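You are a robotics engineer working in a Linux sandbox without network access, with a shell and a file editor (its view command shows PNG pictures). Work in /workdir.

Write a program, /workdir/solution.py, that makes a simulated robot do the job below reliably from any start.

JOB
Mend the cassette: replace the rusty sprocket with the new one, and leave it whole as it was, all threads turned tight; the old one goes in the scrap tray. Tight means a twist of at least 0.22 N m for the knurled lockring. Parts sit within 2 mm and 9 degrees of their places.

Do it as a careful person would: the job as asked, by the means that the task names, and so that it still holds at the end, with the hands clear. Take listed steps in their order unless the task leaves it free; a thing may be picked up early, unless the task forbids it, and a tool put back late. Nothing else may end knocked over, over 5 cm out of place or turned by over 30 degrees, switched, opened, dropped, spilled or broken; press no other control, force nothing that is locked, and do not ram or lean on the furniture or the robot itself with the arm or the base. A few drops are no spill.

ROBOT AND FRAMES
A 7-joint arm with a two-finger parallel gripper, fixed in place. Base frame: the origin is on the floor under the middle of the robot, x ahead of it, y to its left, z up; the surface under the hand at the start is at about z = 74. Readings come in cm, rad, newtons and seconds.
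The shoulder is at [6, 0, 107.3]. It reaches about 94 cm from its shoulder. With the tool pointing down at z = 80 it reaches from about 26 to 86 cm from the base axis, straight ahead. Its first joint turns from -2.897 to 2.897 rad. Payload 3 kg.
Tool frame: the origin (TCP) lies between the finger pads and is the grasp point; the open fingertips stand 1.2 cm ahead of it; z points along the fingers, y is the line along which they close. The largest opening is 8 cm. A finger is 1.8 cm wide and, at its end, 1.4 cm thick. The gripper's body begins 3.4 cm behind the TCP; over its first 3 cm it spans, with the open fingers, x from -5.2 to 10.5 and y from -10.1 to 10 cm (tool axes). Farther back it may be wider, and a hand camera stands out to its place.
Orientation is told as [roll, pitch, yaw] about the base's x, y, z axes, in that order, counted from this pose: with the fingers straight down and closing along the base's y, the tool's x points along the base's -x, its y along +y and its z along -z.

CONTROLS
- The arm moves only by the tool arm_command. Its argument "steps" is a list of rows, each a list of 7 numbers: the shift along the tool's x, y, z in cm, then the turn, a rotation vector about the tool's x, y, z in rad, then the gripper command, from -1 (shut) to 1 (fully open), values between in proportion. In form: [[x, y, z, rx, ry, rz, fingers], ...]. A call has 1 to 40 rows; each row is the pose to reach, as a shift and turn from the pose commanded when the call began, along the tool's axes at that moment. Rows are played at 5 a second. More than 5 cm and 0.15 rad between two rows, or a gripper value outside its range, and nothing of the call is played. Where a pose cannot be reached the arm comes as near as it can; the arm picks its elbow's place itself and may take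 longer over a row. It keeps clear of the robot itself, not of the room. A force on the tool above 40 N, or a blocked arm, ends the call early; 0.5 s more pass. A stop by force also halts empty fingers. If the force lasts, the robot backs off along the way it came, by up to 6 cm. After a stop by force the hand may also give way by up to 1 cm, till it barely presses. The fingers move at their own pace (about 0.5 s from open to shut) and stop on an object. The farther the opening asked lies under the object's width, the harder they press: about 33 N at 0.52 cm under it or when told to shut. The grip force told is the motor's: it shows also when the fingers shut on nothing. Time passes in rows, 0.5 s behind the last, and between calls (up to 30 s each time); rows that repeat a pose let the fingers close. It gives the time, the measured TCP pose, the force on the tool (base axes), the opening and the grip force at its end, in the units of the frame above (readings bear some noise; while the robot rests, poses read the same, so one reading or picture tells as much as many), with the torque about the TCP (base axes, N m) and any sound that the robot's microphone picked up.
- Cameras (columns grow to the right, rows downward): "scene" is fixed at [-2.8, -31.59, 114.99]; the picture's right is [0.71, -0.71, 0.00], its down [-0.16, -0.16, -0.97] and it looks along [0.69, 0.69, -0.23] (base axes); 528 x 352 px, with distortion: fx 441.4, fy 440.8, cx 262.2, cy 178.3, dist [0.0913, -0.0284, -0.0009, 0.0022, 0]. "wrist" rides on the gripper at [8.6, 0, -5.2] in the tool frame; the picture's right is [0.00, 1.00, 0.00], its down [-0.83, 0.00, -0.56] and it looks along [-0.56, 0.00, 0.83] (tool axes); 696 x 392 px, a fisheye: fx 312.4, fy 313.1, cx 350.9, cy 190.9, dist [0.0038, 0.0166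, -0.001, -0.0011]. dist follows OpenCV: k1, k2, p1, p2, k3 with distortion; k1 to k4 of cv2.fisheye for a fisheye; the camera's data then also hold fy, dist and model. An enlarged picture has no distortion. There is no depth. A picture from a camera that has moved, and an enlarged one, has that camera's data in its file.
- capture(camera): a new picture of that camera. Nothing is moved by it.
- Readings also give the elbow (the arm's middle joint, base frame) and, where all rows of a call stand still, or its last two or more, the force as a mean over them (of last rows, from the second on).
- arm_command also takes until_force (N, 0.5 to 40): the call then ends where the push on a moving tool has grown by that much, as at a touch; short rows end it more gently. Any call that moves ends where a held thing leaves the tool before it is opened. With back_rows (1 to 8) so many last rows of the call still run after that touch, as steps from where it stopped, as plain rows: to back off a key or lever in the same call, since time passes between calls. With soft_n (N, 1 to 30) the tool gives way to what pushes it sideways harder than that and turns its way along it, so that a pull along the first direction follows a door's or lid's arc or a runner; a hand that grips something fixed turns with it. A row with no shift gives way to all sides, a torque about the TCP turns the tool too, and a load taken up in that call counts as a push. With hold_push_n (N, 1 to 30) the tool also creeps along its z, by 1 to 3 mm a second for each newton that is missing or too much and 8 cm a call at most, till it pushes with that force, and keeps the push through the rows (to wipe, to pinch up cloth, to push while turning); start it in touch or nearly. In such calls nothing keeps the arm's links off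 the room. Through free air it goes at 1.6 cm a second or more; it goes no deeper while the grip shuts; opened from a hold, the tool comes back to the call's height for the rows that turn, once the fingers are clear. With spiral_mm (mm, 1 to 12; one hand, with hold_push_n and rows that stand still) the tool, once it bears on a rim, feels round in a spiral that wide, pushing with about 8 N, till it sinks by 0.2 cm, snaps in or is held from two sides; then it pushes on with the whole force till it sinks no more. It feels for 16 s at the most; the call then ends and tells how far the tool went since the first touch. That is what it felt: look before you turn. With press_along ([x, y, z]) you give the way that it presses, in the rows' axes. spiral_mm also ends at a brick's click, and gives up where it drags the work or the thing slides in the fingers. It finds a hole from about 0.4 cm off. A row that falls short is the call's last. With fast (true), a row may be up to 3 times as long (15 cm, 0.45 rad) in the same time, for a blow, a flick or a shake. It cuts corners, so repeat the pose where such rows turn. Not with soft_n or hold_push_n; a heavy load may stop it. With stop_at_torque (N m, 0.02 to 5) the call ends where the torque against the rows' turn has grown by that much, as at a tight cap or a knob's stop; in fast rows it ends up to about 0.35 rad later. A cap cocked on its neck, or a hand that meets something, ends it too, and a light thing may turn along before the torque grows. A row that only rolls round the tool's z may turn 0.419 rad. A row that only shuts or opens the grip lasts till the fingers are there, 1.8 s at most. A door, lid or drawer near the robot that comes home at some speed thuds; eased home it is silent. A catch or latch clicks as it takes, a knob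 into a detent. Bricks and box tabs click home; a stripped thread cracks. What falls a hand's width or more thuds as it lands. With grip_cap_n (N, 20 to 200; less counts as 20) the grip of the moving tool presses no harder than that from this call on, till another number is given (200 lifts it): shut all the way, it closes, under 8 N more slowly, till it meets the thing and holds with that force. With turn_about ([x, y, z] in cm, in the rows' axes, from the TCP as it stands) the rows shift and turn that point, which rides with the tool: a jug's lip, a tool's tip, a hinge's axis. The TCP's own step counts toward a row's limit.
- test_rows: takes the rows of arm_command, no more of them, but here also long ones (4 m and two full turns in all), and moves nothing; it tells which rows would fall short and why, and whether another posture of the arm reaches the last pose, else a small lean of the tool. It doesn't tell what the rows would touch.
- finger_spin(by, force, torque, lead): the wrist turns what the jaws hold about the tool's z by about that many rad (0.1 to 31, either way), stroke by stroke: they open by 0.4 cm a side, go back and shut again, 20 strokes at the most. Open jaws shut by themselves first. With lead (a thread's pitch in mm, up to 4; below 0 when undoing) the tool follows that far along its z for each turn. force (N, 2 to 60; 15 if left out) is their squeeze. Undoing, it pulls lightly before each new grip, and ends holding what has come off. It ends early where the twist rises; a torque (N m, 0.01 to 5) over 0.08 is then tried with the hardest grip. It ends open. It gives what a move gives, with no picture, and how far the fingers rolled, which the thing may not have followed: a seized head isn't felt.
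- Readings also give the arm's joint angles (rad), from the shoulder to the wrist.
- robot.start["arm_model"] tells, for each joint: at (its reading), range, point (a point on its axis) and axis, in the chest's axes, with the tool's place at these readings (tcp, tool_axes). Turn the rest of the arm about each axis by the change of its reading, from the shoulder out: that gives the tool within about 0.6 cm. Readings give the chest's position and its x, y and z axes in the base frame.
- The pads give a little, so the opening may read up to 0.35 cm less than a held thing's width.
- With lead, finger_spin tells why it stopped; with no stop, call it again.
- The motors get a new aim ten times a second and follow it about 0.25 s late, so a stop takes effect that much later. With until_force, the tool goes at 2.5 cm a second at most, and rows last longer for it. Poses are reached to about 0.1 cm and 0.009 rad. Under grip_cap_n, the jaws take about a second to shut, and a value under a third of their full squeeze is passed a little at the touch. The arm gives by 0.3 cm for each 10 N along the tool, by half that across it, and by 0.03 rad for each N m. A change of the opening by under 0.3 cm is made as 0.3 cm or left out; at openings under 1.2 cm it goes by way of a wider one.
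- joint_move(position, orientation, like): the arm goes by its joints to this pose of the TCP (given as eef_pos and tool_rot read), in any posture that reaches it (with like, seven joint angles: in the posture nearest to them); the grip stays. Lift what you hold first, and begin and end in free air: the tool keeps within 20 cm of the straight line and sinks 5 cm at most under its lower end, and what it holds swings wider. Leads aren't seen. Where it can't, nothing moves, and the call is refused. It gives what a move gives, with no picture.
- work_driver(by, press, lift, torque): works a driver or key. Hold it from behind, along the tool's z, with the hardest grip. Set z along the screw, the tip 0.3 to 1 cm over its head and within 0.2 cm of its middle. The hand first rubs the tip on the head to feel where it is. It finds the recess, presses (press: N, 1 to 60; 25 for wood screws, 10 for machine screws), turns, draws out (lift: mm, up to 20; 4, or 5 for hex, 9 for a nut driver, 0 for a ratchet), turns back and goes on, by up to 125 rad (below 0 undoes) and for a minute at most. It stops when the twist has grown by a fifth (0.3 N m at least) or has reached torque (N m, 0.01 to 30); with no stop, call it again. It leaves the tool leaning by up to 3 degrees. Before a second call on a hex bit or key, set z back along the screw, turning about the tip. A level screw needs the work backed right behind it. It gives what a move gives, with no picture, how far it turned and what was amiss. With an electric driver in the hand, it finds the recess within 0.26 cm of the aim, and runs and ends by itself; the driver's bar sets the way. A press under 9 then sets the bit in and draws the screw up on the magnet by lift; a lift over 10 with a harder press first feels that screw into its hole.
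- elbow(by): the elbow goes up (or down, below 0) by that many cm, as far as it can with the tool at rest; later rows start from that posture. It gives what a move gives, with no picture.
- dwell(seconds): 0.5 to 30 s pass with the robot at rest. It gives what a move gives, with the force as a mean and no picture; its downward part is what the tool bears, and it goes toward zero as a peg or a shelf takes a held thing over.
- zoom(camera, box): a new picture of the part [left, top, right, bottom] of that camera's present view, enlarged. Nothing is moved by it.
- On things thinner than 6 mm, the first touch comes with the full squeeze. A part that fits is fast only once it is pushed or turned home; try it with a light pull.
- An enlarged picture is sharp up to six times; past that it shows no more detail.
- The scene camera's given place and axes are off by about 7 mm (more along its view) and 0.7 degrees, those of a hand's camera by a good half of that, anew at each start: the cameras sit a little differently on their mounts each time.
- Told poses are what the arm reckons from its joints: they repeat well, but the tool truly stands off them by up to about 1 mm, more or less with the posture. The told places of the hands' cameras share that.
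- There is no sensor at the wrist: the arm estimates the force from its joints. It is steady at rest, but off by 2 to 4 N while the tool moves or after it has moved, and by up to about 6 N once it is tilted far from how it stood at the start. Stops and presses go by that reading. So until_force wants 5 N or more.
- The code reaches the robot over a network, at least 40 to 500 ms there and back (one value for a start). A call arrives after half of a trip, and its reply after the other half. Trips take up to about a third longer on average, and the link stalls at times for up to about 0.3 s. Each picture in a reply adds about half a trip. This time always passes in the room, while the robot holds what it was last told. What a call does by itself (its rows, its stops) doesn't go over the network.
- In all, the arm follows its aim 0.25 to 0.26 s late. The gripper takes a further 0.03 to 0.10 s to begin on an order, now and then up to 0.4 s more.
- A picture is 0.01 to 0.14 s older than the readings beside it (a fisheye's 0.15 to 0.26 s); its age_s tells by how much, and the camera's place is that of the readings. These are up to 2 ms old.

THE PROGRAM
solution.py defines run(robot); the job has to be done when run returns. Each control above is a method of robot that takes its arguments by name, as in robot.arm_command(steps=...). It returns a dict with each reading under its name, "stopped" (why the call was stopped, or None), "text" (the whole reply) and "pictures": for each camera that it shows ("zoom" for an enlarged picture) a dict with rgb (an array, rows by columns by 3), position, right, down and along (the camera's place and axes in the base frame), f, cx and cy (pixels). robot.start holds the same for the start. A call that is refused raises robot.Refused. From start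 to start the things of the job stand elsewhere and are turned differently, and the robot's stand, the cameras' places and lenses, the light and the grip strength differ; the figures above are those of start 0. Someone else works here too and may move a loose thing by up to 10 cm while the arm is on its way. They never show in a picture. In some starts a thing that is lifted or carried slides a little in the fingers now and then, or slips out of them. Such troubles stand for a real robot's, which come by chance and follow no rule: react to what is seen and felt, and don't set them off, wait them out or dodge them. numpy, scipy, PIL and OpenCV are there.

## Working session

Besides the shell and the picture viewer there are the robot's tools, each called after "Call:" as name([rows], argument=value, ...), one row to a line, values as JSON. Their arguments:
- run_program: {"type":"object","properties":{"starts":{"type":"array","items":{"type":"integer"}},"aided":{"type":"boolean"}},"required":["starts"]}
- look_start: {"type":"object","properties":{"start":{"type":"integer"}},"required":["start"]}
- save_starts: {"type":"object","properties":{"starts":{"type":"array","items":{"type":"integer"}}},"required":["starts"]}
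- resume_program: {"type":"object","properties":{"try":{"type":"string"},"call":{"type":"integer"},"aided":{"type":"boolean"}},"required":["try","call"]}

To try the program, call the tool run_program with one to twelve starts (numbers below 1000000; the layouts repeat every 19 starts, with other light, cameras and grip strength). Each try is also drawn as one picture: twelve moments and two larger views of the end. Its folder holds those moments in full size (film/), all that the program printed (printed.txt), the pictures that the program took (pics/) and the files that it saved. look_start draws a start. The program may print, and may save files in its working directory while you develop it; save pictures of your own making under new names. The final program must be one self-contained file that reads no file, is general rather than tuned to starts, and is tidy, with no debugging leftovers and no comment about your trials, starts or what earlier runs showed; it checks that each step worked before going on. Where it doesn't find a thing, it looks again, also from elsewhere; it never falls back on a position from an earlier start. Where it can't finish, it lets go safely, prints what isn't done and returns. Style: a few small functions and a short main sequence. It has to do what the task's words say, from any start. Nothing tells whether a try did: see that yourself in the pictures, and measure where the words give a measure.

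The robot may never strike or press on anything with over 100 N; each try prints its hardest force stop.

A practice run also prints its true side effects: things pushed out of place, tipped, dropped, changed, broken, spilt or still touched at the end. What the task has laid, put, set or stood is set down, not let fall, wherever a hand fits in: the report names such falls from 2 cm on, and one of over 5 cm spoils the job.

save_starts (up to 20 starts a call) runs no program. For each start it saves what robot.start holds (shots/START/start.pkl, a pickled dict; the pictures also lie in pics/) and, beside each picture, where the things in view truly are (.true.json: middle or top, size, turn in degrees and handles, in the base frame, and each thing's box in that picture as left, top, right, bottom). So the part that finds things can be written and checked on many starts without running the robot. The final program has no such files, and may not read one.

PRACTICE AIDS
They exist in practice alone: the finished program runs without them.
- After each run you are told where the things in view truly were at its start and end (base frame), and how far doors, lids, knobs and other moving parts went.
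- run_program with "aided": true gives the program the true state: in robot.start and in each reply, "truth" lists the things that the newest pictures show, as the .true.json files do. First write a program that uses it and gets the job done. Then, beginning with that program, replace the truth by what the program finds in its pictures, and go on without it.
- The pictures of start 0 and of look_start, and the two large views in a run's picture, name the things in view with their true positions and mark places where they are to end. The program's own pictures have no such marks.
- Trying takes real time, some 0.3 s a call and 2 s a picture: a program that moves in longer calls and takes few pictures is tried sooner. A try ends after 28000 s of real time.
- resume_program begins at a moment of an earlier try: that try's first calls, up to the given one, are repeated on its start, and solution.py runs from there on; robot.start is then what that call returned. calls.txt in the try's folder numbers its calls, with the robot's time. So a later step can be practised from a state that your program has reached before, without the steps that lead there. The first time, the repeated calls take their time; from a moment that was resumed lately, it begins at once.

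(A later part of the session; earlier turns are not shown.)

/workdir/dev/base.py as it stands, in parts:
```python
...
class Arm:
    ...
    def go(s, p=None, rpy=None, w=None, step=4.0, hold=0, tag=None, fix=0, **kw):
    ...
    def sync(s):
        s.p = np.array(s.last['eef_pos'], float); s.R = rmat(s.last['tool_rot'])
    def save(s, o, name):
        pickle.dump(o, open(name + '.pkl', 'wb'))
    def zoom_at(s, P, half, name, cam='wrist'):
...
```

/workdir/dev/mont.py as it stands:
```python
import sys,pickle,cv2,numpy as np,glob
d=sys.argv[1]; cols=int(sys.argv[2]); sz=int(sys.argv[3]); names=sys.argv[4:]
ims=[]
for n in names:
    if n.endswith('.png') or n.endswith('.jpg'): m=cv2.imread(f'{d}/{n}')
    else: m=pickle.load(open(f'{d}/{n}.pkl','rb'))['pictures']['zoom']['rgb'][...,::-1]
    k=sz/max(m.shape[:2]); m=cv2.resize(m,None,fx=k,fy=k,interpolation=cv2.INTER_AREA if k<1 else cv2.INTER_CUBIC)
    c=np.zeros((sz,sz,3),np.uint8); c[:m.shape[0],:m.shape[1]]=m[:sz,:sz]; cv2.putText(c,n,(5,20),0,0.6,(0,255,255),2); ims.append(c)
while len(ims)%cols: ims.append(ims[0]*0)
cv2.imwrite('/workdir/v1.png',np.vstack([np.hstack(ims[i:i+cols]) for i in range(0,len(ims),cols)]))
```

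Call:
resume_program(try="007_start3", call=214, aided=true)

```text
start 3: the program ran to its end; ended at 415 s after 61 calls; force stops 0; side effects: sprocket is still touched; picture: runs/008_start3/film.png
truly, at the start (base frame, cm): new sprocket middle [70.6, 14.4, 76.4], turned -90.0 degrees; fifteen tooth sprocket middle [64.6, 31.4, 88.9], turned -90.0 degrees; fourteen tooth sprocket middle [64.6, 31.4, 89.4], turned -90.0 degrees; thirteen tooth sprocket middle [64.6, 31.4, 89.8], turned -90.0 degrees; twelve tooth sprocket middle [64.6, 31.4, 90.3], turned -90.0 degrees; eleven tooth sprocket middle [64.6, 31.4, 90.8], turned -90.0 degrees; knurled lockring middle [64.6, 31.4, 91.2], turned -90.0 degrees; rusty sprocket middle [64.6, 31.4, 88.4], turned -90.0 degrees; scrap tray top [57.6, 7.4, 75.8], turned 90.0 degrees; rear hub in its axle vice middle [64.6, 31.4, 83.7], turned -90.0 degrees; cassette work board middle [64.6, 31.4, 75.1], turned -90.0 degrees; scrap tray middle [57.6, 7.4, 76.8], turned -90.0 degrees
truly, at the end (base frame, cm): new sprocket middle [64.6, 31.1, 91.8], turned -89.0 degrees; fifteen tooth sprocket middle [62.6, -4.6, 75.6], turned -90.0 degrees; fourteen tooth sprocket middle [53.0, 20.4, 75.6], turned -89.0 degrees; thirteen tooth sprocket middle [53.1, 29.4, 75.6], turned -90.0 degrees; twelve tooth sprocket middle [53.1, 38.0, 75.6], turned -90.0 degrees; eleven tooth sprocket middle [53.1, 46.0, 75.6], turned -90.0 degrees; knurled lockring middle [53.2, 53.4, 76.0], turned -89.0 degrees; rusty sprocket middle [64.6, 31.4, 88.4], turned -90.0 degrees; scrap tray top [57.6, 7.5, 75.8], turned 90.0 degrees; rear hub in its axle vice middle [64.6, 31.4, 83.7], turned -90.0 degrees; cassette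 work board middle [64.6, 31.4, 75.1], turned -90.0 degrees; cassette leaflet middle [93.0, 28.6, 87.3], turned -91.0 degrees; scrap tray middle [57.6, 7.5, 76.8], turned -90.0 degrees
, 92.63] [0.007, 0.002, 0.091] F [-0.6, -0.6, 0.8] T [0.0, -0.3, -0.06] op 6.51 36.0 
in t 383.9 [64.59, 31.43, 91.84] [0.002, -0.002, 0.094] F [-1.5, 0.5, 2.9] T [-0.16, -0.2, 0.1] op 6.51 36.1 stopped in row 15: the force on the tool changed by as much 
     new sprocket [64.6, 31.4, 91.0] -95.0 0 [90.7, 91.2]
     rear hub in its axle vice [64.6, 31.4, 83.7] -90.0 0 [75.4, 91.9]
--- 0.1 0 4
over t 386.6 [64.69, 31.41, 92.61] [0.002, -0.002, 0.274] F [1.3, -0.3, 0.6] T [-0.17, 0.04, -0.02] op 6.51 36.3 
in t 390.0 [64.8, 31.46, 91.86] [-0.003, -0.004, 0.265] F [-0.7, 1.5, 1.5] T [-0.3, -0.15, -0.02] op 6.51 36.5 stopped in row 14: the force on the tool changed by as much 
     new sprocket [64.7, 31.4, 91.0] -85.0 10 [90.1, 91.9]
     rear hub in its axle vice [64.6, 31.4, 83.7] -90.0 0 [75.4, 91.9]
--- 0.2 0 0
over t 392.4 [64.74, 31.41, 92.67] [0.003, 0.002, 0.201] F [0.6, 1.4, -0.1] T [-0.23, 0.04, 0.01] op 6.51 36.2 
in t 396.1 [64.74, 31.46, 91.73] [0.0, 0.0, 0.194] F [0.7, 1.0, 1.2] T [-0.2, 0.12, 0.06] op 6.51 36.1 stopped in row 16: the force on the tool changed by as much 
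     new sprocket [64.6, 31.4, 90.9] -89.0 14 [89.7, 92.0]
     rear hub in its axle vice [64.6, 31.4, 83.7] -90.0 0 [75.4, 91.9]
--- 0 0.2 0
over t 398.5 [64.63, 31.57, 92.67] [0.0, 0.0, 0.202] F [2.1, 2.6, -0.1] T [-0.38, 0.11, -0.09] op 6.51 36.2 
in t 402.0 [64.72, 31.5, 91.76] [0.0, -0.002, 0.202] F [4.0, -1.6, 0.4] T [-0.04, 0.11, 0.07] op 6.5 35.8 stopped in row 15: the force on the tool changed by as much 
     new sprocket [64.6, 31.5, 90.9] -89.0 13 [89.8, 92.0]
     rear hub in its axle vice [64.6, 31.4, 83.7] -90.0 0 [75.4, 91.9]
--- 0 0 9
over t 404.6 [64.54, 31.31, 92.68] [0.003, 0.003, 0.349] F [0.3, -2.1, -1.2] T [0.06, -0.11, -0.14] op 6.5 36.2 
in t 407.8 [64.77, 31.41, 92.0] [-0.002, -0.009, 0.352] F [2.5, 1.4, 2.3] T [0.09, -0.05, -0.11] op 6.51 36.1 stopped in row 13: the force on the tool changed by as much 
     new sprocket [64.7, 31.4, 91.2] -80.0 8 [90.4, 91.9]
     rear hub in its axle vice [64.6, 31.4, 83.7] -90.0 0 [75.4, 91.9]
--- 0 -0.3 0
over t 410.2 [64.56, 31.05, 92.58] [-0.003, -0.001, 0.202] F [0.4, 0.2, 0.3] T [-0.11, 0.03, -0.04] op 6.51 35.8 
in t 413.6 [64.66, 31.15, 92.03] [-0.002, 0.004, 0.197] F [-0.2, 1.7, 0.4] T [-0.31, -0.09, 0.14] op 6.51 35.5 stopped in row 14: the force on the tool changed by as much 
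     new sprocket [64.6, 31.1, 91.3] -89.0 0 [91.0, 91.5]
     rear hub in its axle vice [64.6, 31.4, 83.7] -90.0 0 [75.4, 91.9]
```

```bash
cd /workdir && grep -v "rear hub" runs/008_start3/printed.txt | cut -c1-135 | head -32; python3 dev/mont.py runs/008_start3 3 560 new_park new_hand new_hand2
```

```text
grip t 332.9 [70.61, 14.45, 77.36] [-0.005, 0.0, 0.201] F [0.3, 0.4, -0.1] T [-0.21, -0.06, -0.01] op 6.51 36.1 
     new sprocket [70.6, 14.3, 81.1] -90.0 0 [80.8, 81.3]
     new sprocket [64.5, 31.4, 94.1] -90.0 1 [93.8, 94.3]
--- 0 0 0
over t 339.1 [64.63, 31.36, 92.52] [-0.002, -0.005, 0.195] F [0.9, 2.7, 1.8] T [-0.4, 0.08, 0.07] op 6.51 35.9 
in t 343.7 [64.62, 31.43, 90.62] [0.0, 0.002, 0.197] F [0.2, 0.5, 1.0] T [-0.13, -0.02, 0.03] op 6.51 35.5 
     new sprocket [64.6, 31.4, 89.7] -90.0 0 [89.4, 90.0]
--- 0.1 0 0
over t 346.9 [64.71, 31.43, 92.65] [0.0, 0.002, 0.197] F [0.2, 1.5, 0.5] T [-0.27, 0.03, -0.04] op 6.51 35.7 
in t 350.4 [64.66, 31.51, 91.59] [0.0, 0.002, 0.195] F [0.7, 1.4, 2.4] T [-0.08, -0.07, -0.02] op 6.51 35.8 stopped in row 15: the forc
     new sprocket [64.6, 31.4, 90.7] -90.0 9 [89.8, 91.6]
--- 0 0.1 0
over t 353.0 [64.61, 31.46, 92.63] [0.0, 0.0, 0.197] F [2.0, -0.1, -1.7] T [-0.08, 0.15, -0.11] op 6.51 35.6 
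in t 356.7 [64.65, 31.48, 91.58] [0.0, -0.002, 0.196] F [0.4, -0.1, 1.2] T [-0.08, -0.18, -0.01] op 6.51 36.2 stopped in row 16: the fo
     new sprocket [64.6, 31.4, 90.7] -90.0 9 [89.8, 91.6]
--- -0.15 0 0
over t 359.3 [64.46, 31.4, 92.58] [0.001, 0.0, 0.197] F [0.7, 0.7, -0.6] T [-0.19, -0.03, -0.05] op 6.51 36.5 
in t 363.9 [64.56, 31.43, 90.64] [0.002, -0.003, 0.195] F [4.0, 1.7, 0.5] T [-0.03, -0.06, 0.09] op 6.51 36.2 
     new sprocket [64.5, 31.4, 89.8] -90.0 0 [89.5, 90.1]
--- 0 -0.15 0
over t 367.1 [64.6, 31.29, 92.64] [0.0, 0.0, 0.197] F [-0.8, 0.0, 0.9] T [0.02, -0.11, -0.04] op 6.51 36.1 
in t 370.1 [64.71, 31.27, 92.12] [0.002, 0.0, 0.197] F [1.0, -0.6, 2.2] T [0.06, 0.06, 0.05] op 6.51 36.5 stopped in row 12: the force 
     new sprocket [64.7, 31.2, 91.3] -90.0 0 [91.0, 91.6]
--- 0 0 3
over t 372.2 [64.54, 31.39, 92.55] [-0.005, 0.002, 0.25] F [-0.3, -1.0, 1.7] T [-0.03, -0.04, 0.06] op 6.51 35.7 
in t 376.8 [64.59, 31.45, 90.65] [-0.005, 0.002, 0.248] F [-2.7, 2.2, 1.7] T [-0.23, -0.1, 0.02] op 6.51 35.9 
     new sprocket [64.6, 31.4, 89.8] -87.0 1 [89.5, 90.1]
--- 0 0 -6
over t 380.3 [64.59, 31.37, 92.63] [0.007, 0.002, 0.091] F [-0.6, -0.6, 0.8] T [0.0, -0.3, -0.06] op 6.51 36.0 
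in t 383.9 [64.59, 31.43, 91.84] [0.002, -0.002, 0.094] F [-1.5, 0.5, 2.9] T [-0.16, -0.2, 0.1] op 6.51 36.1 stopped in row 15: the for
     new sprocket [64.6, 31.4, 91.0] -95.0 0 [90.7, 91.2]
--- 0.1 0 4
```

View /workdir/v1.png

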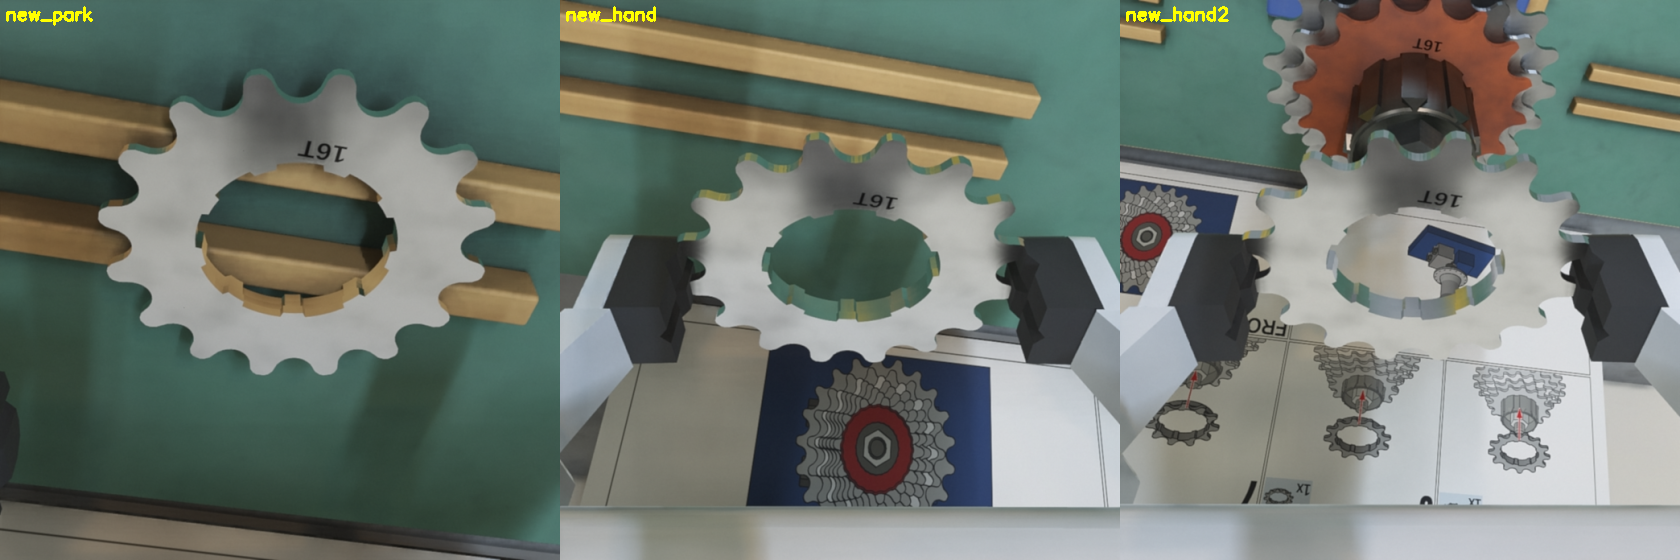

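```bash
cd /workdir && cat > dev/e5.py <<'EOF'
def tr(robot, key):
    return [(t['centre'], t['yaw'], t['tilt']) for t in robot.capture(camera='wrist')['truth'] if any(k in t['name'] for k in key)]
def run(robot):
    a = Arm(robot)
    hub = np.array([64.6, 31.4, 0]); new = np.array([70.6, 14.4, 0])
    y0 = np.pi / 16
    a.go(new + [0, 0, 95], [0, 0, y0], w=7.8)
    a.go(new + [0, 0, 81], hold=2)
    a.go(new + [0, 0, 77.5], step=1, hold=1)
    a.go(w=0, hold=2, tag='grip')
    a.go(new + [0, 0, 95])
    a.go(hub + [0, 0, 95], hold=2)
    for mode in ('spiral', 'wiggle'):
      for dx, dy, da in [(0, 0, 0), (.15, 0, 0), (0, .15, 0), (0, -.2, 0), (0, 0, -7), (.1, 0, 5), (-.25, 0, 0)]:
        a.go(hub + [dx, dy, 92.7], [0, 0, y0 + np.radians(da)], hold=2)
        t0 = a.last['time_s']
        if mode == 'spiral':
            o = robot.arm_command(steps=[[0, 0, 0, 0, 0, 0, a.g]] * 10, hold_push_n=8, spiral_mm=4)
        else:
            rows = []
            for k in range(1, 37):
                r = 0.2 * k / 36; t = k * 2 * np.pi / 9
                rows.append([r * np.cos(t), r * np.sin(t), 0, 0, 0, 0.1 * k / 36 * np.sin(k * 2 * np.pi / 5), a.g])
            rows += [[0, 0, 0, 0, 0, 0, a.g]] * 4
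            o = robot.arm_command(steps=rows, hold_push_n=5)
        a.last = o; a.sync()
        extra = [l for l in o['text'].split('\n') if not l.startswith(('chest', 'elbow', 'joint', 'time', 'eef', 'tool_rot', 'wrist', 'torque', 'opening', 'gripper', 'mean'))]
        print(mode, dx, dy, da, round(o['time_s'] - t0, 1), o['eef_pos'], o['tool_rot'][2], o['wrist_force'], tr(robot, ('new', 'hub')), extra)
        a.go(a.p * [1, 1, 0] + [0, 0, 92.7], step=0.3)
EOF
cat dev/base.py dev/e5.py > solution.py
```

```text
(no output)
```

Call:
resume_program(try="007_start3", call=236, aided=true)

```text
start 3: the program ran to its end; ended at 503 s after 62 calls; force stops 0; side effects: sprocket is still touched; picture: runs/009_start3/film.png
truly, at the start (base frame, cm): new sprocket middle [70.6, 14.4, 76.4], turned -90.0 degrees; fifteen tooth sprocket middle [64.6, 31.4, 88.9], turned -90.0 degrees; fourteen tooth sprocket middle [64.6, 31.4, 89.4], turned -90.0 degrees; thirteen tooth sprocket middle [64.6, 31.4, 89.8], turned -90.0 degrees; twelve tooth sprocket middle [64.6, 31.4, 90.3], turned -90.0 degrees; eleven tooth sprocket middle [64.6, 31.4, 90.8], turned -90.0 degrees; knurled lockring middle [64.6, 31.4, 91.2], turned -90.0 degrees; rusty sprocket middle [64.6, 31.4, 88.4], turned -90.0 degrees; scrap tray top [57.6, 7.4, 75.8], turned 90.0 degrees; rear hub in its axle vice middle [64.6, 31.4, 83.7], turned -90.0 degrees; cassette work board middle [64.6, 31.4, 75.1], turned -90.0 degrees; scrap tray middle [57.6, 7.4, 76.8], turned -90.0 degrees
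truly, at the end (base frame, cm): new sprocket middle [64.5, 31.4, 92.0], turned -90.0 degrees; fifteen tooth sprocket middle [62.6, -4.6, 75.6], turned -90.0 degrees; fourteen tooth sprocket middle [53.0, 20.4, 75.6], turned -89.0 degrees; thirteen tooth sprocket middle [53.1, 29.4, 75.6], turned -90.0 degrees; twelve tooth sprocket middle [53.1, 37.9, 75.6], turned -90.0 degrees; eleven tooth sprocket middle [53.1, 46.0, 75.6], turned -90.0 degrees; knurled lockring middle [53.2, 53.4, 76.0], turned -89.0 degrees; rusty sprocket middle [57.6, 7.4, 76.0], turned -90.0 degrees; scrap tray top [57.6, 7.5, 75.8], turned 90.0 degrees; rear hub in its axle vice middle [64.5, 31.4, 83.7], turned -90.0 degrees; cassette work board middle [64.6, 31.4, 75.1], turned -90.0 degrees; cassette leaflet middle [93.0, 28.6, 87.3], turned -91.0 degrees; scrap tray middle [57.6, 7.5, 76.8], turned -90.0 degrees
ommanded pose is now the measured one']
spiral 0 0.15 0 6.0 [64.72, 31.49, 91.84] 0.177 [0.5, 0.3, 1.0] [([64.7, 31.5, 90.8], -90.0, 16), ([64.6, 31.4, 83.7], -90.0, 0)] ['the tool went since the first touch: [-0.01, 0.0, -0.01]', 'stopped in row 10: it sank and bears again, or is held from two sides; the commanded pose is now the measured one']
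spiral 0 -0.2 0 2.3 [64.57, 31.28, 92.18] 0.196 [1.0, -0.2, 1.5] [([64.6, 31.2, 91.3], -89.0, 0), ([64.6, 31.4, 83.7], -90.0, 0)] ['the tool went since the first touch: [-0.01, -0.01, -0.5]', 'stopped in row 9: it sank and bears again, or is held from two sides; the commanded pose is now the measured one']
spiral 0 0 -7 6.2 [64.65, 31.44, 91.19] 0.145 [-0.3, 0.4, -1.3] [([64.6, 31.4, 90.3], -91.0, 6), ([64.6, 31.4, 83.7], -90.0, 0)] ['the tool went since the first touch: [0.01, -0.02, -0.72]', 'stopped in row 10: it sank and bears again, or is held from two sides; the commanded pose is now the measured one']
spiral 0.1 0 5 6.6 [64.64, 31.45, 91.78] 0.241 [0.4, -1.0, -0.5] [([64.6, 31.4, 90.9], -86.0, 3), ([64.5, 31.4, 83.7], -90.0, 0)] ['the tool went since the first touch: [-0.11, 0.02, -0.14]', 'stopped in row 10: it sank and bears again, or is held from two sides; the commanded pose is now the measured one']
spiral -0.25 0 0 6.1 [64.54, 31.52, 89.3] 0.199 [0.9, 1.2, 1.5] [([64.5, 31.5, 88.5], -88.0, 2), ([64.5, 31.4, 83.7], -90.0, 0)] ['the tool went since the first touch: [0.17, 0.04, -2.78]', 'stopped in row 10: it sank and bears again, or is held from two sides; the commanded pose is now the measured one']
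wiggle 0 0 0 8.5 [64.62, 31.45, 89.29] 0.196 [-3.9, 1.2, 4.9] [([64.6, 31.4, 88.5], -89.0, 1), ([64.5, 31.4, 83.7], -90.0, 0)] []
wiggle 0.15 0 0 8.6 [64.66, 31.45, 90.9] 0.197 [-0.5, 3.2, 0.6] [([64.6, 31.4, 90.1], -89.0, 0), ([64.5, 31.4, 83.7], -90.0, 0)] []
wiggle 0 0.15 0 8.6 [64.65, 31.5, 89.3] 0.196 [0.0, -1.1, 3.8] [([64.6, 31.5, 88.5], -89.0, 0), ([64.5, 31.4, 83.7], -90.0, 0)] []
wiggle 0 -0.2 0 8.6 [64.59, 31.39, 90.96] 0.195 [1.9, 6.7, 2.8] [([64.5, 31.4, 90.2], -89.0, 1), ([64.6, 31.4, 83.7], -90.0, 0)] []
wiggle 0 0 -7 8.6 [64.51, 31.39, 89.88] 0.077 [2.2, 0.4, -0.9] [([64.5, 31.4, 89.1], -90.0, 1), ([64.5, 31.4, 83.7], -90.0, 0)] []
wiggle 0.1 0 5 8.5 [64.65, 31.43, 91.88] 0.278 [-3.3, 2.4, 4.8] [([64.6, 31.4, 91.1], -79.0, 2), ([64.5, 31.4, 83.7], -90.0, 0)] []
wiggle -0.25 0 0 8.5 [64.38, 31.42, 89.6] 0.197 [1.6, 1.2, 0.2] [([64.5, 31.4, 88.8], -90.0, 1), ([64.5, 31.4, 83.7], -90.0, 0)] []
```

```bash
cd /workdir && cat > dev/e6.py <<'EOF'
def run(robot):
    a = Arm(robot)
    hub = np.array([t['centre'] for t in robot.start['truth'] if 'lockring' in t['name']][0]) * [1, 1, 0]
    new = hub + [6, -17, 0]
    a.go(hub + [-12, 0, 108], [0, 0, 0], hold=2)
    a.save(robot.capture(camera='wrist'), 'wide')
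    for i, (dx, dy, z, yaw) in enumerate([(0, 0, 104, 0), (0, 0, 98.5, 0), (0, 0, 94.5, 0), (0, 0, 94.5, 1.4), (0, 0, 94.5, 2.8), (0, 0, 102, 2.8), (0, 0, 102, 1.4), (-3, 3, 96, 0), (0, -4, 96, 0)]):
        a.go(hub + [dx, dy, z], [0, 0, yaw], hold=3)
        a.zoom_at(hub + [0, 0, 91.7], 3.2, f'cal{i}')
    for k in range(3):
        a.go(hub + [0, 0, 93.6], [0, 0, 0], w=2.0, hold=1)
        a.go(hub + [0, 0, 92.3], step=0.08, until_force=5, tag='touch')
    a.go(hub + [0, 0, 97], w=8)
    a.go(new + [0, 0, 97])
    a.go(new + [0, 0, 85], hold=3)
    a.zoom_at(new + [0, 0, 76.7], 4.2, 'new')
EOF
cat dev/base.py dev/e6.py > solution.py
```

```text
(no output)
```

Call:
run_program(starts=[3,10,7], aided=true)

```text
start 3: the program ran to its end; ended at 43 s after 40 calls; force stops 0; side effects: none; picture: runs/010_start3/film.png
truly, at the start (base frame, cm): new sprocket middle [70.6, 14.4, 76.4], turned -90.0 degrees; fifteen tooth sprocket middle [64.6, 31.4, 88.9], turned -90.0 degrees; fourteen tooth sprocket middle [64.6, 31.4, 89.4], turned -90.0 degrees; thirteen tooth sprocket middle [64.6, 31.4, 89.8], turned -90.0 degrees; twelve tooth sprocket middle [64.6, 31.4, 90.3], turned -90.0 degrees; eleven tooth sprocket middle [64.6, 31.4, 90.8], turned -90.0 degrees; knurled lockring middle [64.6, 31.4, 91.2], turned -90.0 degrees; rusty sprocket middle [64.6, 31.4, 88.4], turned -90.0 degrees; scrap tray top [57.6, 7.4, 75.8], turned 90.0 degrees; rear hub in its axle vice middle [64.6, 31.4, 83.7], turned -90.0 degrees; cassette work board middle [64.6, 31.4, 75.1], turned -90.0 degrees; scrap tray middle [57.6, 7.4, 76.8], turned -90.0 degrees
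truly, at the end (base frame, cm): new sprocket middle [70.6, 14.4, 76.4], turned -90.0 degrees; fifteen tooth sprocket middle [64.6, 31.4, 88.9], turned -90.0 degrees; fourteen tooth sprocket middle [64.6, 31.4, 89.4], turned -90.0 degrees; thirteen tooth sprocket middle [64.6, 31.4, 89.8], turned -90.0 degrees; twelve tooth sprocket middle [64.6, 31.4, 90.3], turned -90.0 degrees; eleven tooth sprocket middle [64.6, 31.4, 90.8], turned -90.0 degrees; knurled lockring middle [64.6, 31.4, 91.2], turned -90.0 degrees; rusty sprocket middle [64.6, 31.4, 88.4], turned -90.0 degrees; scrap tray top [57.6, 7.4, 75.8], turned 90.0 degrees; scrap tray middle [57.6, 7.4, 76.8], turned -90.0 degrees; rear hub in its axle vice middle [64.6, 31.4, 83.7], turned -90.0 degrees; cassette work board middle [64.6, 31.4, 75.1], turned -90.0 degrees; cassette leaflet middle [93.0, 28.6, 87.3], turned -91.0 degrees
touch t 30.1 [64.61, 31.42, 92.86] [0.0, 0.004, 0.0] F [0.7, 0.7, -0.4] T [-0.15, 0.12, 0.01] op 2.01 0.1 stopped in row 16: the force on the tool changed by as much 
touch t 34.2 [64.64, 31.43, 92.86] [0.0, 0.003, 0.0] F [-0.3, 0.6, 2.7] T [-0.11, -0.16, 0.05] op 2.01 0.0 stopped in row 13: the force on the tool changed by as much 
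touch t 38.6 [64.52, 31.37, 92.89] [0.0, -0.009, 0.0] F [0.1, -1.9, 0.3] T [0.1, 0.0, -0.03] op 2.01 0.1 stopped in row 15: the force on the tool changed by as much

start 10: the program ran to its end; ended at 48 s after 40 calls; force stops 0; side effects: none; picture: runs/010_start10/film.png
truly, at the start (base frame, cm): new sprocket middle [80.6, 14.4, 76.4], turned -90.0 degrees; fifteen tooth sprocket middle [74.6, 31.4, 88.9], turned -90.0 degrees; fourteen tooth sprocket middle [74.6, 31.4, 89.4], turned -90.0 degrees; thirteen tooth sprocket middle [74.6, 31.4, 89.8], turned -90.0 degrees; twelve tooth sprocket middle [74.6, 31.4, 90.3], turned -90.0 degrees; eleven tooth sprocket middle [74.6, 31.4, 90.8], turned -90.0 degrees; knurled lockring middle [74.6, 31.4, 91.2], turned -90.0 degrees; rusty sprocket middle [74.6, 31.4, 88.4], turned -90.0 degrees; scrap tray top [67.6, 7.4, 75.8], turned 90.0 degrees
truly, at the end (base frame, cm): new sprocket middle [80.6, 14.4, 76.4], turned -90.0 degrees; fifteen tooth sprocket middle [74.6, 31.4, 88.9], turned -90.0 degrees; fourteen tooth sprocket middle [74.6, 31.4, 89.4], turned -90.0 degrees; thirteen tooth sprocket middle [74.6, 31.4, 89.8], turned -90.0 degrees; twelve tooth sprocket middle [74.6, 31.4, 90.3], turned -90.0 degrees; eleven tooth sprocket middle [74.6, 31.4, 90.8], turned -90.0 degrees; knurled lockring middle [74.6, 31.4, 91.2], turned -90.0 degrees; rusty sprocket middle [74.6, 31.4, 88.4], turned -90.0 degrees; scrap tray top [67.6, 7.4, 75.8], turned 90.0 degrees; scrap tray middle [67.6, 7.4, 76.8], turned -90.0 degrees; rear hub in its axle vice middle [74.6, 31.4, 83.7], turned -90.0 degrees; cassette work board middle [74.6, 31.4, 75.1], turned -90.0 degrees; cassette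 leaflet middle [102.0, 27.4, 87.3], turned -91.0 degrees
touch t 33.7 [74.59, 31.4, 92.95] [0.0, 0.0, -0.003] F [-4.3, 0.0, 0.8] T [0.06, -0.36, 0.2] op 2.02 0.0 stopped in row 13: the force on the tool changed by as much 
touch t 38.2 [74.6, 31.37, 92.94] [0.0, 0.002, 0.005] F [-2.3, 0.9, 1.0] T [0.11, -0.24, 0.09] op 1.99 0.1 stopped in row 13: the force on the tool changed by as much 
touch t 42.4 [74.6, 31.38, 92.97] [0.0, 0.002, -0.004] F [-2.2, 2.0, -0.8] T [-0.16, -0.28, 0.05] op 1.99 0.0 stopped in row 12: the force on the tool changed by as much

start 7: the program ran to its end; ended at 48 s after 40 calls; force stops 0; side effects: none; picture: runs/010_start7/film.png
truly, at the start (base frame, cm): new sprocket middle [70.6, 24.4, 76.4], turned -90.0 degrees; fifteen tooth sprocket middle [64.6, 41.4, 88.9], turned -90.0 degrees; fourteen tooth sprocket middle [64.6, 41.4, 89.4], turned -90.0 degrees; thirteen tooth sprocket middle [64.6, 41.4, 89.8], turned -90.0 degrees; twelve tooth sprocket middle [64.6, 41.4, 90.3], turned -90.0 degrees; eleven tooth sprocket middle [64.6, 41.4, 90.8], turned -90.0 degrees; knurled lockring middle [64.6, 41.4, 91.2], turned -90.0 degrees; rusty sprocket middle [64.6, 41.4, 88.4], turned -90.0 degrees; scrap tray top [57.6, 17.4, 75.8], turned 90.0 degrees
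truly, at the end (base frame, cm): new sprocket middle [70.6, 24.4, 76.4], turned -90.0 degrees; fifteen tooth sprocket middle [64.6, 41.4, 88.9], turned -90.0 degrees; fourteen tooth sprocket middle [64.6, 41.4, 89.4], turned -90.0 degrees; thirteen tooth sprocket middle [64.6, 41.4, 89.8], turned -90.0 degrees; twelve tooth sprocket middle [64.6, 41.4, 90.3], turned -90.0 degrees; eleven tooth sprocket middle [64.6, 41.4, 90.8], turned -90.0 degrees; knurled lockring middle [64.6, 41.4, 91.2], turned -90.0 degrees; rusty sprocket middle [64.6, 41.4, 88.4], turned -90.0 degrees; scrap tray top [57.6, 17.4, 75.8], turned 90.0 degrees; scrap tray middle [57.6, 17.4, 76.8], turned -90.0 degrees; rear hub in its axle vice middle [64.6, 41.4, 83.7], turned -90.0 degrees; cassette work board middle [64.6, 41.4, 75.1], turned -90.0 degrees; cassette leaflet middle [91.7, 40.0, 87.3], turned -90.0 degrees
touch t 33.9 [64.6, 41.4, 93.03] [0.002, 0.002, -0.002] F [1.0, 0.6, -1.4] T [-0.29, 0.17, 0.13] op 1.97 0.1 stopped in row 13: the force on the tool changed by as much 
touch t 37.9 [64.65, 41.39, 93.02] [-0.002, -0.001, 0.004] F [-0.6, 1.0, 1.1] T [-0.17, 0.0, 0.08] op 1.97 0.0 stopped in row 11: the force on the tool changed by as much 
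touch t 42.1 [64.5, 41.39, 93.03] [0.0, -0.002, -0.005] F [-0.1, 1.1, -0.4] T [-0.28, 0.09, 0.02] op 1.97 0.1 stopped in row 13: the force on the tool changed by as much
```

```bash
cd /workdir && python3 dev/mont.py runs 5 380 010_start10/cal0 010_start10/cal1 010_start10/cal2 010_start10/cal3 010_start10/cal4 010_start7/cal1 010_start7/cal2 010_start7/cal4 010_start7/cal5 010_start7/new; python3 -c "
import pickle
for i in range(9):
    z=pickle.load(open(f'runs/010_start7/cal{i}.pkl','rb')); print(z['text'], z['pose'], z['pictures']['zoom']['position'],z['full']['position'])"
```

```text
6.55 times; it has an f, cx and cy of its own ([64.6, 41.32, 104.0], [-0.006, 0.0, 0.0]) [ 55.93  41.35 109.22] [ 55.93  41.35 109.22]
5.00 times; it has an f, cx and cy of its own ([64.56, 41.5, 98.5], [0.005, 0.0, -0.002]) [ 55.92  41.45 103.73] [ 55.92  41.44 103.72]
3.69 times; it has an f, cx and cy of its own ([64.65, 41.35, 94.53], [-0.002, -0.003, -0.002]) [55.96 41.41 99.72] [55.96 41.41 99.72]
3.66 times; it has an f, cx and cy of its own ([64.56, 41.42, 94.49], [0.0, 0.0, 1.405]) [63.12 32.9  99.66] [63.12 32.9  99.66]
3.67 times; it has an f, cx and cy of its own ([64.59, 41.38, 94.54], [-0.002, 0.0, 2.798]) [72.69 38.46 99.71] [72.69 38.46 99.71]
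5.94 times; it has an f, cx and cy of its own ([64.61, 41.42, 102.0], [-0.002, 0.0, 2.798]) [ 72.71  38.5  107.16] [ 72.71  38.5  107.16]
5.94 times; it has an f, cx and cy of its own ([64.63, 41.42, 101.96], [0.004, 0.002, 1.407]) [ 63.2   32.91 107.14] [ 63.2   32.91 107.15]
4.50 times; it has an f, cx and cy of its own ([61.62, 44.35, 96.01], [0.0, 0.002, -0.001]) [ 52.99  44.37 101.22] [ 52.99  44.37 101.22]
3.95 times; it has an f, cx and cy of its own ([64.59, 37.41, 96.02], [0.0, 0.002, -0.001]) [ 55.93  37.45 101.22] [ 55.93  37.45 101.22]
```

View /workdir/v1.png

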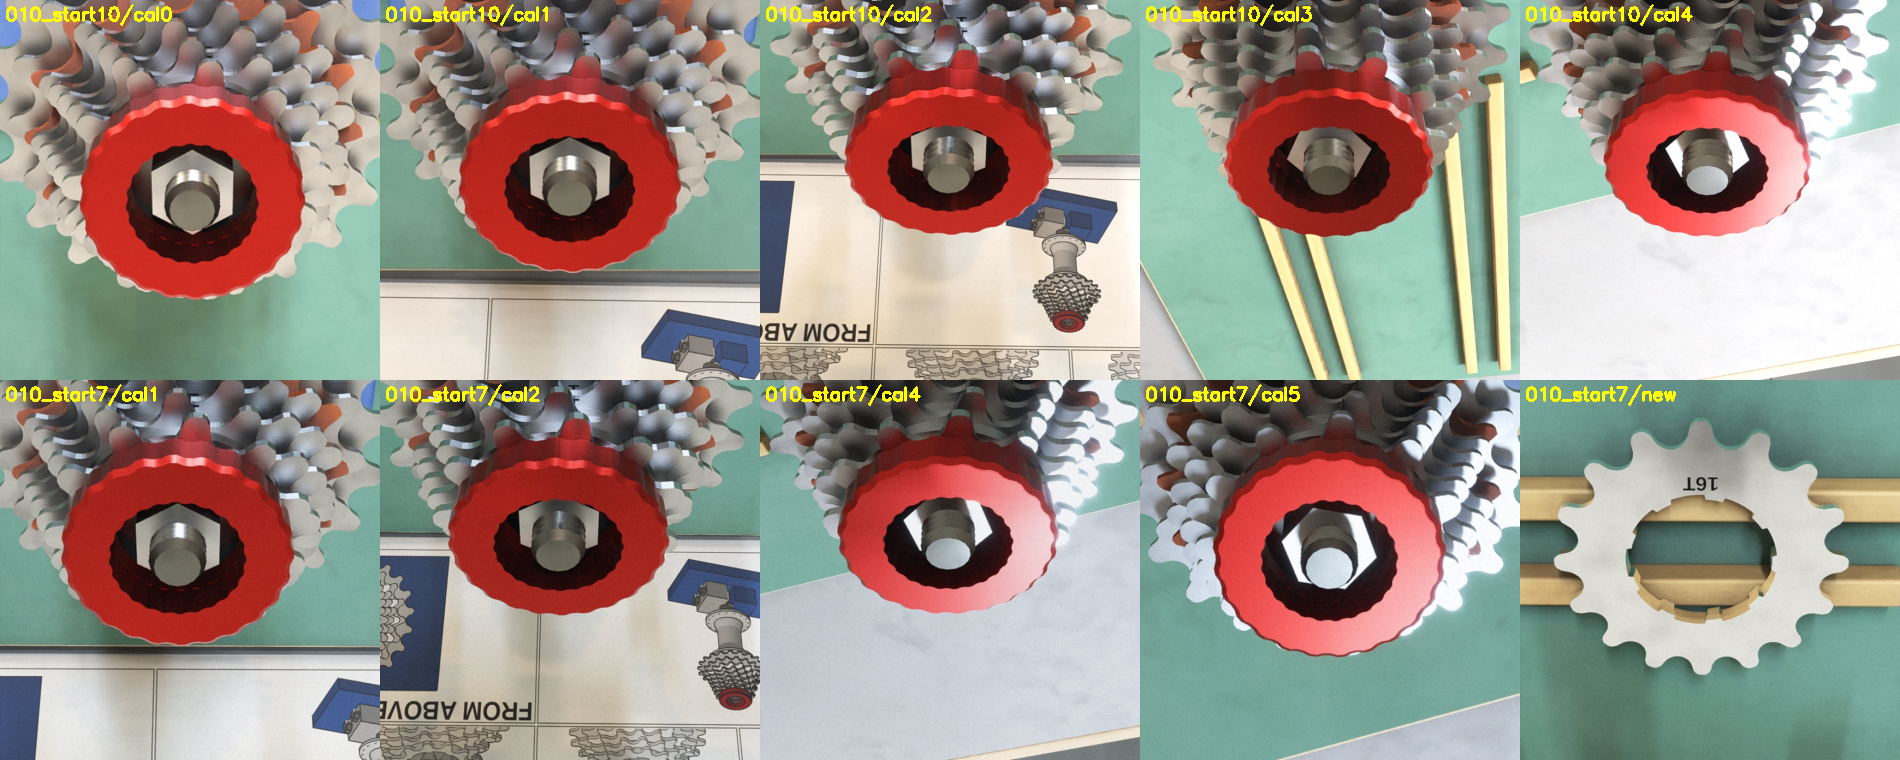

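```bash
cd /workdir && cat > dev/vis0.py <<'EOF'
import numpy as np, cv2, pickle
from scipy.spatial.transform import Rotation as Rot
from scipy.optimize import least_squares
from scipy.ndimage import gaussian_filter1d
class View:
    def __init__(s, pic, mount=np.zeros(6)):
        s.pic = pic; s.mount = mount; s.rgb = pic['rgb'].astype(np.float32)
    def project(s, P, mount=None):
        c = s.pic; m = s.mount if mount is None else mount
        X = ((P - c['position']) @ np.array([c['right'], c['down'], c['along']]).T - m[:3]) @ Rot.from_rotvec(m[3:]).as_matrix()
        if c.get('model') == 'fisheye':
            r = np.hypot(X[..., 0], X[..., 1]) + 1e-9; t = np.arctan2(r, X[..., 2])
            k = t * np.polyval([*c['dist'][::-1], 1], t * t) / r
        else: k = 1 / X[..., 2]
        return X[..., :2] * k[..., None] * [c['f'], c.get('fy', c['f'])] + [c['cx'], c['cy']]
    def sample(s, P):
        uv = s.project(P).astype(np.float32)
        return cv2.remap(s.rgb, uv[..., 0], uv[..., 1], cv2.INTER_LINEAR, borderMode=cv2.BORDER_REPLICATE)
    def edges(s, P, N, reach):
        d = np.linspace(-1.3 * reach, 1.3 * reach, 41)
        col = s.sample(P[:, None] + d[None, :, None] * N[:, None])
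        g = np.linalg.norm(gaussian_filter1d(np.sqrt(col), max(1, .01 / (d[1] - d[0])), axis=1, order=1), axis=2) / (d[1] - d[0])
        k = np.argmax(g * np.exp(-.5 * (d / reach) ** 2), 1)
        return s.project(P + d[k, None] * N), g[np.arange(len(k)), k]
def circle(r, z=0, n=120):
    a = np.arange(n) * 2 * np.pi / n; N = np.c_[np.cos(a), np.sin(a), 0 * a]
    return N * r + [0, 0, z], N
def L(p): return pickle.load(open(f'/workdir/runs/{p}.pkl', 'rb'))['pictures']['zoom']
def img_normals(v, P, N):
    T = np.cross([0, 0, 1], N); t = v.project(P + .01 * T) - v.project(P); t /= np.linalg.norm(t, axis=1)[:, None]
    return t[:, ::-1] * [1, -1]
def polar(v, c, r0, r1, res=.005, n=1800):
    a = np.arange(n) * 2 * np.pi / n - np.pi / 2; r = np.arange(r0, r1, res)
    return v.sample(np.array(c) + r[:, None, None] * np.c_[np.cos(a), np.sin(a), 0 * a][None])
EOF
cat > dev/c1.py <<'EOF'
from vis0 import *
out=[]
for s, hub, zt in [(3, [64.6, 31.4], 92.87), (10, [74.6, 31.4], 92.95), (7, [64.6, 41.4], 93.03)]:
    V = [View(L(f'010_start{s}/cal{i}')) for i in range(9)]
    obs = []
    for v in V:
        best = None
        for dx in np.arange(-.9, 1, .3):
          for dy in np.arange(-.9, 1, .3):
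            c = np.array([hub[0] + dx, hub[1] + dy, 91.7]); P, N = circle(1.12)
            for reach in (.3, .15, .1):
                uv, g = v.edges(P + c, N, reach); n = img_normals(v, P + c, N)
                f = least_squares(lambda q: np.r_[((v.project(P + q) - uv) * n).sum(1), (q[2]-91.7)*10], c, loss='cauchy', f_scale=4, max_nfev=6); c = f.x
            if best is None or f.cost < best[0]: best = (f.cost, c, uv, n)
        obs.append(best[2:])
    def res(q):
        P, N = circle(q[8]); c = np.r_[q[6:8], zt - 1.2]
        return np.concatenate([((v.project(P + c, q[:6]) - uv) * n).sum(1) for v, (uv, n) in zip(V, obs)])
    f = least_squares(res, np.r_[np.zeros(6), hub, 1.12], loss='cauchy', f_scale=4)
    print(s, f.x.round(4), np.median(abs(f.fun)))
    np.save(f'mount{s}.npy', f.x[:6])
    for i in (0, 5):
        V[i].mount = f.x[:6]; out.append(polar(V[i], np.r_[f.x[6:8], zt - 1.2], .95, 2.15, .006))
cv2.imwrite('../v1.png', np.vstack(out[:4])[..., ::-1])
EOF
cd dev && time python3 c1.py
```

```text
3 [-2.64900e-01  1.46800e-01 -6.15100e-01  3.10000e-03  1.40000e-03
 -5.90000e-03  6.45451e+01  3.14711e+01  1.16960e+00] 1.1387985016706896
10 [ 1.29200e-01 -3.29000e-02 -6.89500e-01  1.50000e-03 -4.50000e-03
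 -1.00000e-03  7.45711e+01  3.14094e+01  1.16860e+00] 0.9768974729723223
7 [ 1.16500e-01  2.05100e-01 -8.37000e-02 -3.10000e-03  1.40000e-03
 -5.80000e-03  6.46191e+01  4.13094e+01  1.17260e+00] 1.4544709915091878[ WARN:0@9.165] global loadsave.cpp:1063 imwrite_ Unsupported depth image for selected encoder is fallbacked to CV_8U.

real	0m9.368s
user	0m9.622s
sys	0m0.261s
```

View /workdir/v1.png

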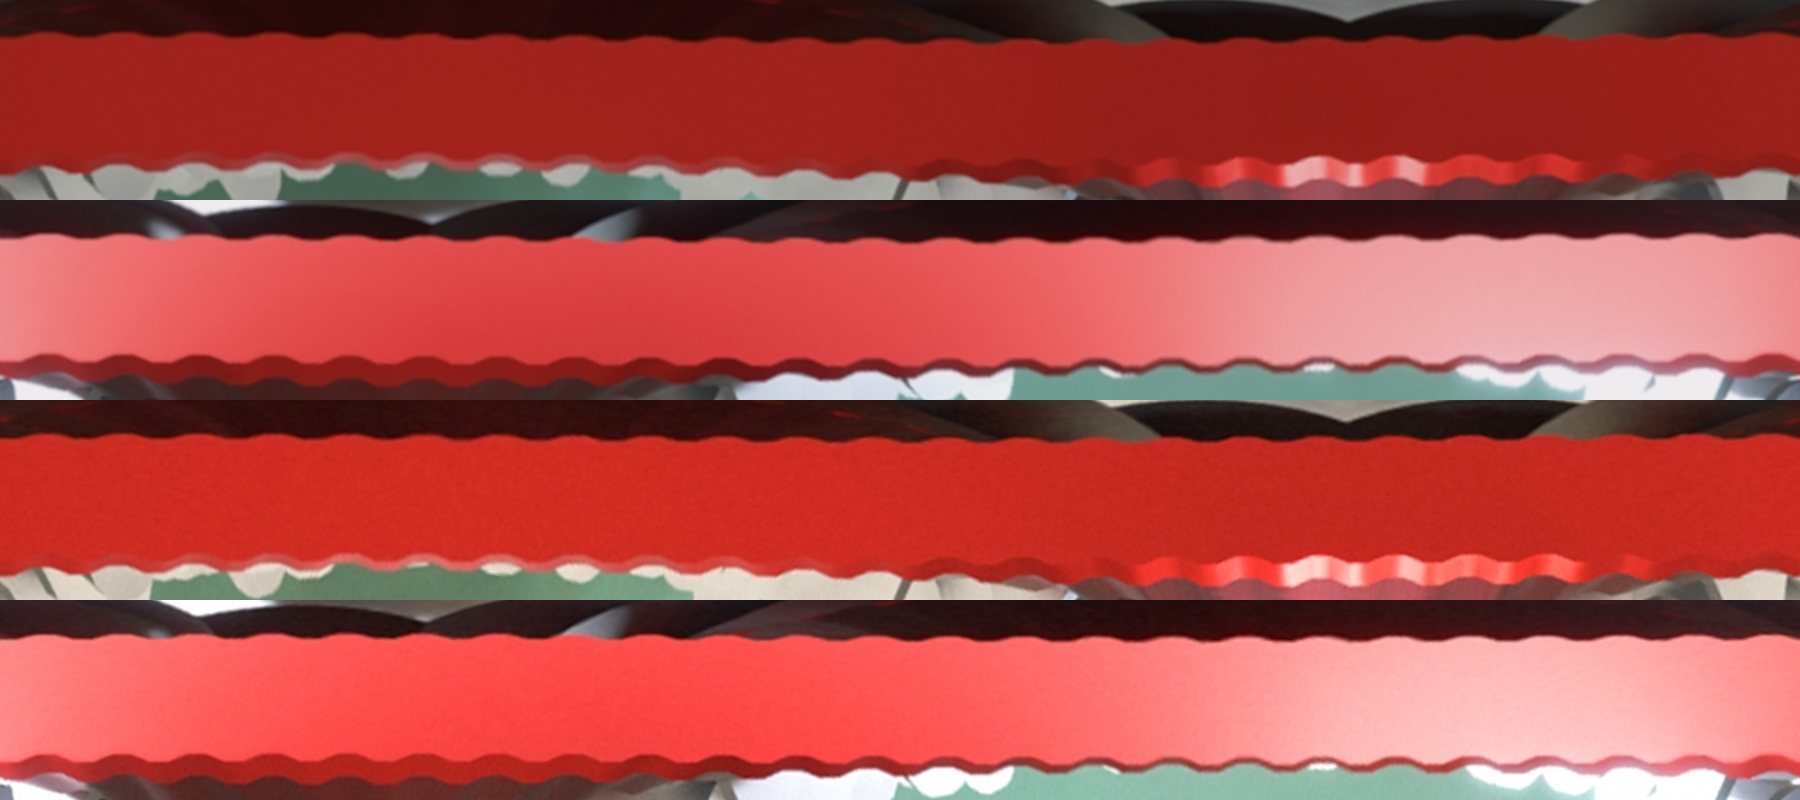

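```bash
cd /workdir/dev && cat > c2.py <<'EOF'
from vis0 import *
m = np.load('mount3.npy')
out = []
for name, n, c in [('007_start3/eleven_park', 11, [53.1, 46.0, 75.875]), ('007_start3/thirteen_park', 13, [53.1, 29.4, 75.875]), ('007_start3/fifteen_park', 15, [62.6, -4.6, 75.875]), ('010_start3/new', 16, [70.6, 14.4, 76.675]), ('007_start3/rusty_park', 16, [57.6, 7.4, 76.275])]:
    v = View(L(name), m); c = np.array(c) - [0, 0, .05]; Rp = .635 / np.sin(np.pi / n)
    a = np.arange(1800) * 2 * np.pi / 1800 - np.pi / 2
    for it in range(4):
        def prof(r0, r1):
            p = polar(v, c, r0, r1); g = np.linalg.norm(gaussian_filter1d(np.sqrt(p), 1.5, axis=0, order=1), axis=2)
            return r0 + .005 * g.argmax(0)
        r = prof(Rp - .7, Rp + .4)
        f = least_squares(lambda q: q[0] + q[1] * np.cos(a) + q[2] * np.sin(a) + sum(q[3 + k] * np.cos(k * n * (a + np.pi / 2 - q[3])) for k in range(1, 6)) - r, [Rp - .2, 0, 0, 0, .2, 0, 0, 0, 0], loss='cauchy', f_scale=.02)
        c[:2] += f.x[1:3]
    ph = ((a + np.pi / 2 - f.x[3]) * n / (2 * np.pi) + .5) % 1 - .5
    bins = np.arange(-.5, .51, .05)
    print(name, c.round(3), np.degrees(f.x[3]).round(2), 'Rp', round(Rp, 3))
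    print('  ', np.array([np.median(r[abs(ph - b) < .012]) - Rp for b in bins]).round(3).tolist())
    ri = prof(1.5, 1.84); ph = np.degrees((a + np.pi / 2 - f.x[3] + np.pi / 9) % (2 * np.pi / 9) - np.pi / 9)
    print('  ', np.array([np.median(ri[abs(ph - b) < .5]) for b in [-20,-16,-14,-13,-12,-11,-10,-5,0,5,10,11,12,13,14,16,20]]).round(3).tolist())
    out.append(polar(v, c, 1.5, Rp + .2, .008))
v = View(L('007_start3/bare_top'), m)
out.append(polar(v, [64.55, 31.47, 90.95], 0.3, 1.9, .006))
cv2.imwrite('../v1.png', np.vstack(out)[..., ::-1].astype(np.uint8))
EOF
python3 c2.py
```

```text
007_start3/eleven_park [53.174 45.996 75.825] 0.58 Rp 2.254
   [-0.4, -0.395, -0.395, -0.405, -0.41, -0.39, -0.385, -0.265, -0.02, -0.42, -0.425, -0.415, -0.035, -0.405, -0.36, -0.395, -0.4, -0.4, -0.4, -0.4, -0.4]
   [1.59, 1.645, 1.65, 1.71, 1.71, 1.745, 1.785, 1.78, 1.785, 1.785, 1.655, 1.64, 1.66, 1.66, 1.66, 1.625, 1.615]
007_start3/thirteen_park [53.03  29.424 75.825] 0.15 Rp 2.653
   [-0.39, -0.385, -0.365, -0.34, -0.295, -0.225, -0.085, 0.07, 0.14, 0.17, 0.17, 0.165, 0.14, 0.065, -0.08, -0.225, -0.295, -0.34, -0.37, -0.385, -0.39]
   [1.645, 1.645, 1.645, 1.685, 1.75, 1.755, 1.755, 1.755, 1.755, 1.755, 1.755, 1.755, 1.755, 1.68, 1.65, 1.645, 1.645]
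007_start3/fifteen_park [62.591 -4.558 75.825] -0.12 Rp 3.054
   [-0.39, -0.385, -0.37, -0.34, -0.3, -0.23, -0.08, 0.065, 0.14, 0.17, 0.17, 0.17, 0.14, 0.075, -0.06, -0.22, -0.29, -0.335, -0.365, -0.385, -0.39]
   [1.65, 1.645, 1.66, 1.75, 1.755, 1.755, 1.755, 1.755, 1.755, 1.755, 1.755, 1.755, 1.755, 1.755, 1.67, 1.645, 1.645]
010_start3/new [70.494 14.437 76.625] 0.06 Rp 3.255
   [-0.39, -0.385, -0.37, -0.34, -0.29, -0.22, -0.083, 0.075, 0.14, 0.17, 0.17, 0.17, 0.14, 0.07, -0.073, -0.22, -0.29, -0.335, -0.365, -0.385, -0.39]
   [1.64, 1.645, 1.645, 1.645, 1.75, 1.75, 1.75, 1.755, 1.755, 1.755, 1.75, 1.75, 1.75, 1.665, 1.645, 1.64, 1.64]
007_start3/rusty_park [57.56   7.432 76.225] 0.68 Rp 3.255
   [-0.385, -0.38, -0.365, -0.345, -0.315, -0.27, -0.21, -0.108, 0.045, 0.165, 0.165, 0.14, 0.075, -0.055, -0.22, -0.29, -0.34, -0.365, -0.385, -0.39, -0.385]
   [1.615, 1.645, 1.665, 1.755, 1.755, 1.755, 1.755, 1.755, 1.755, 1.755, 1.755, 1.755, 1.655, 1.62, 1.62, 1.62, 1.615]
```

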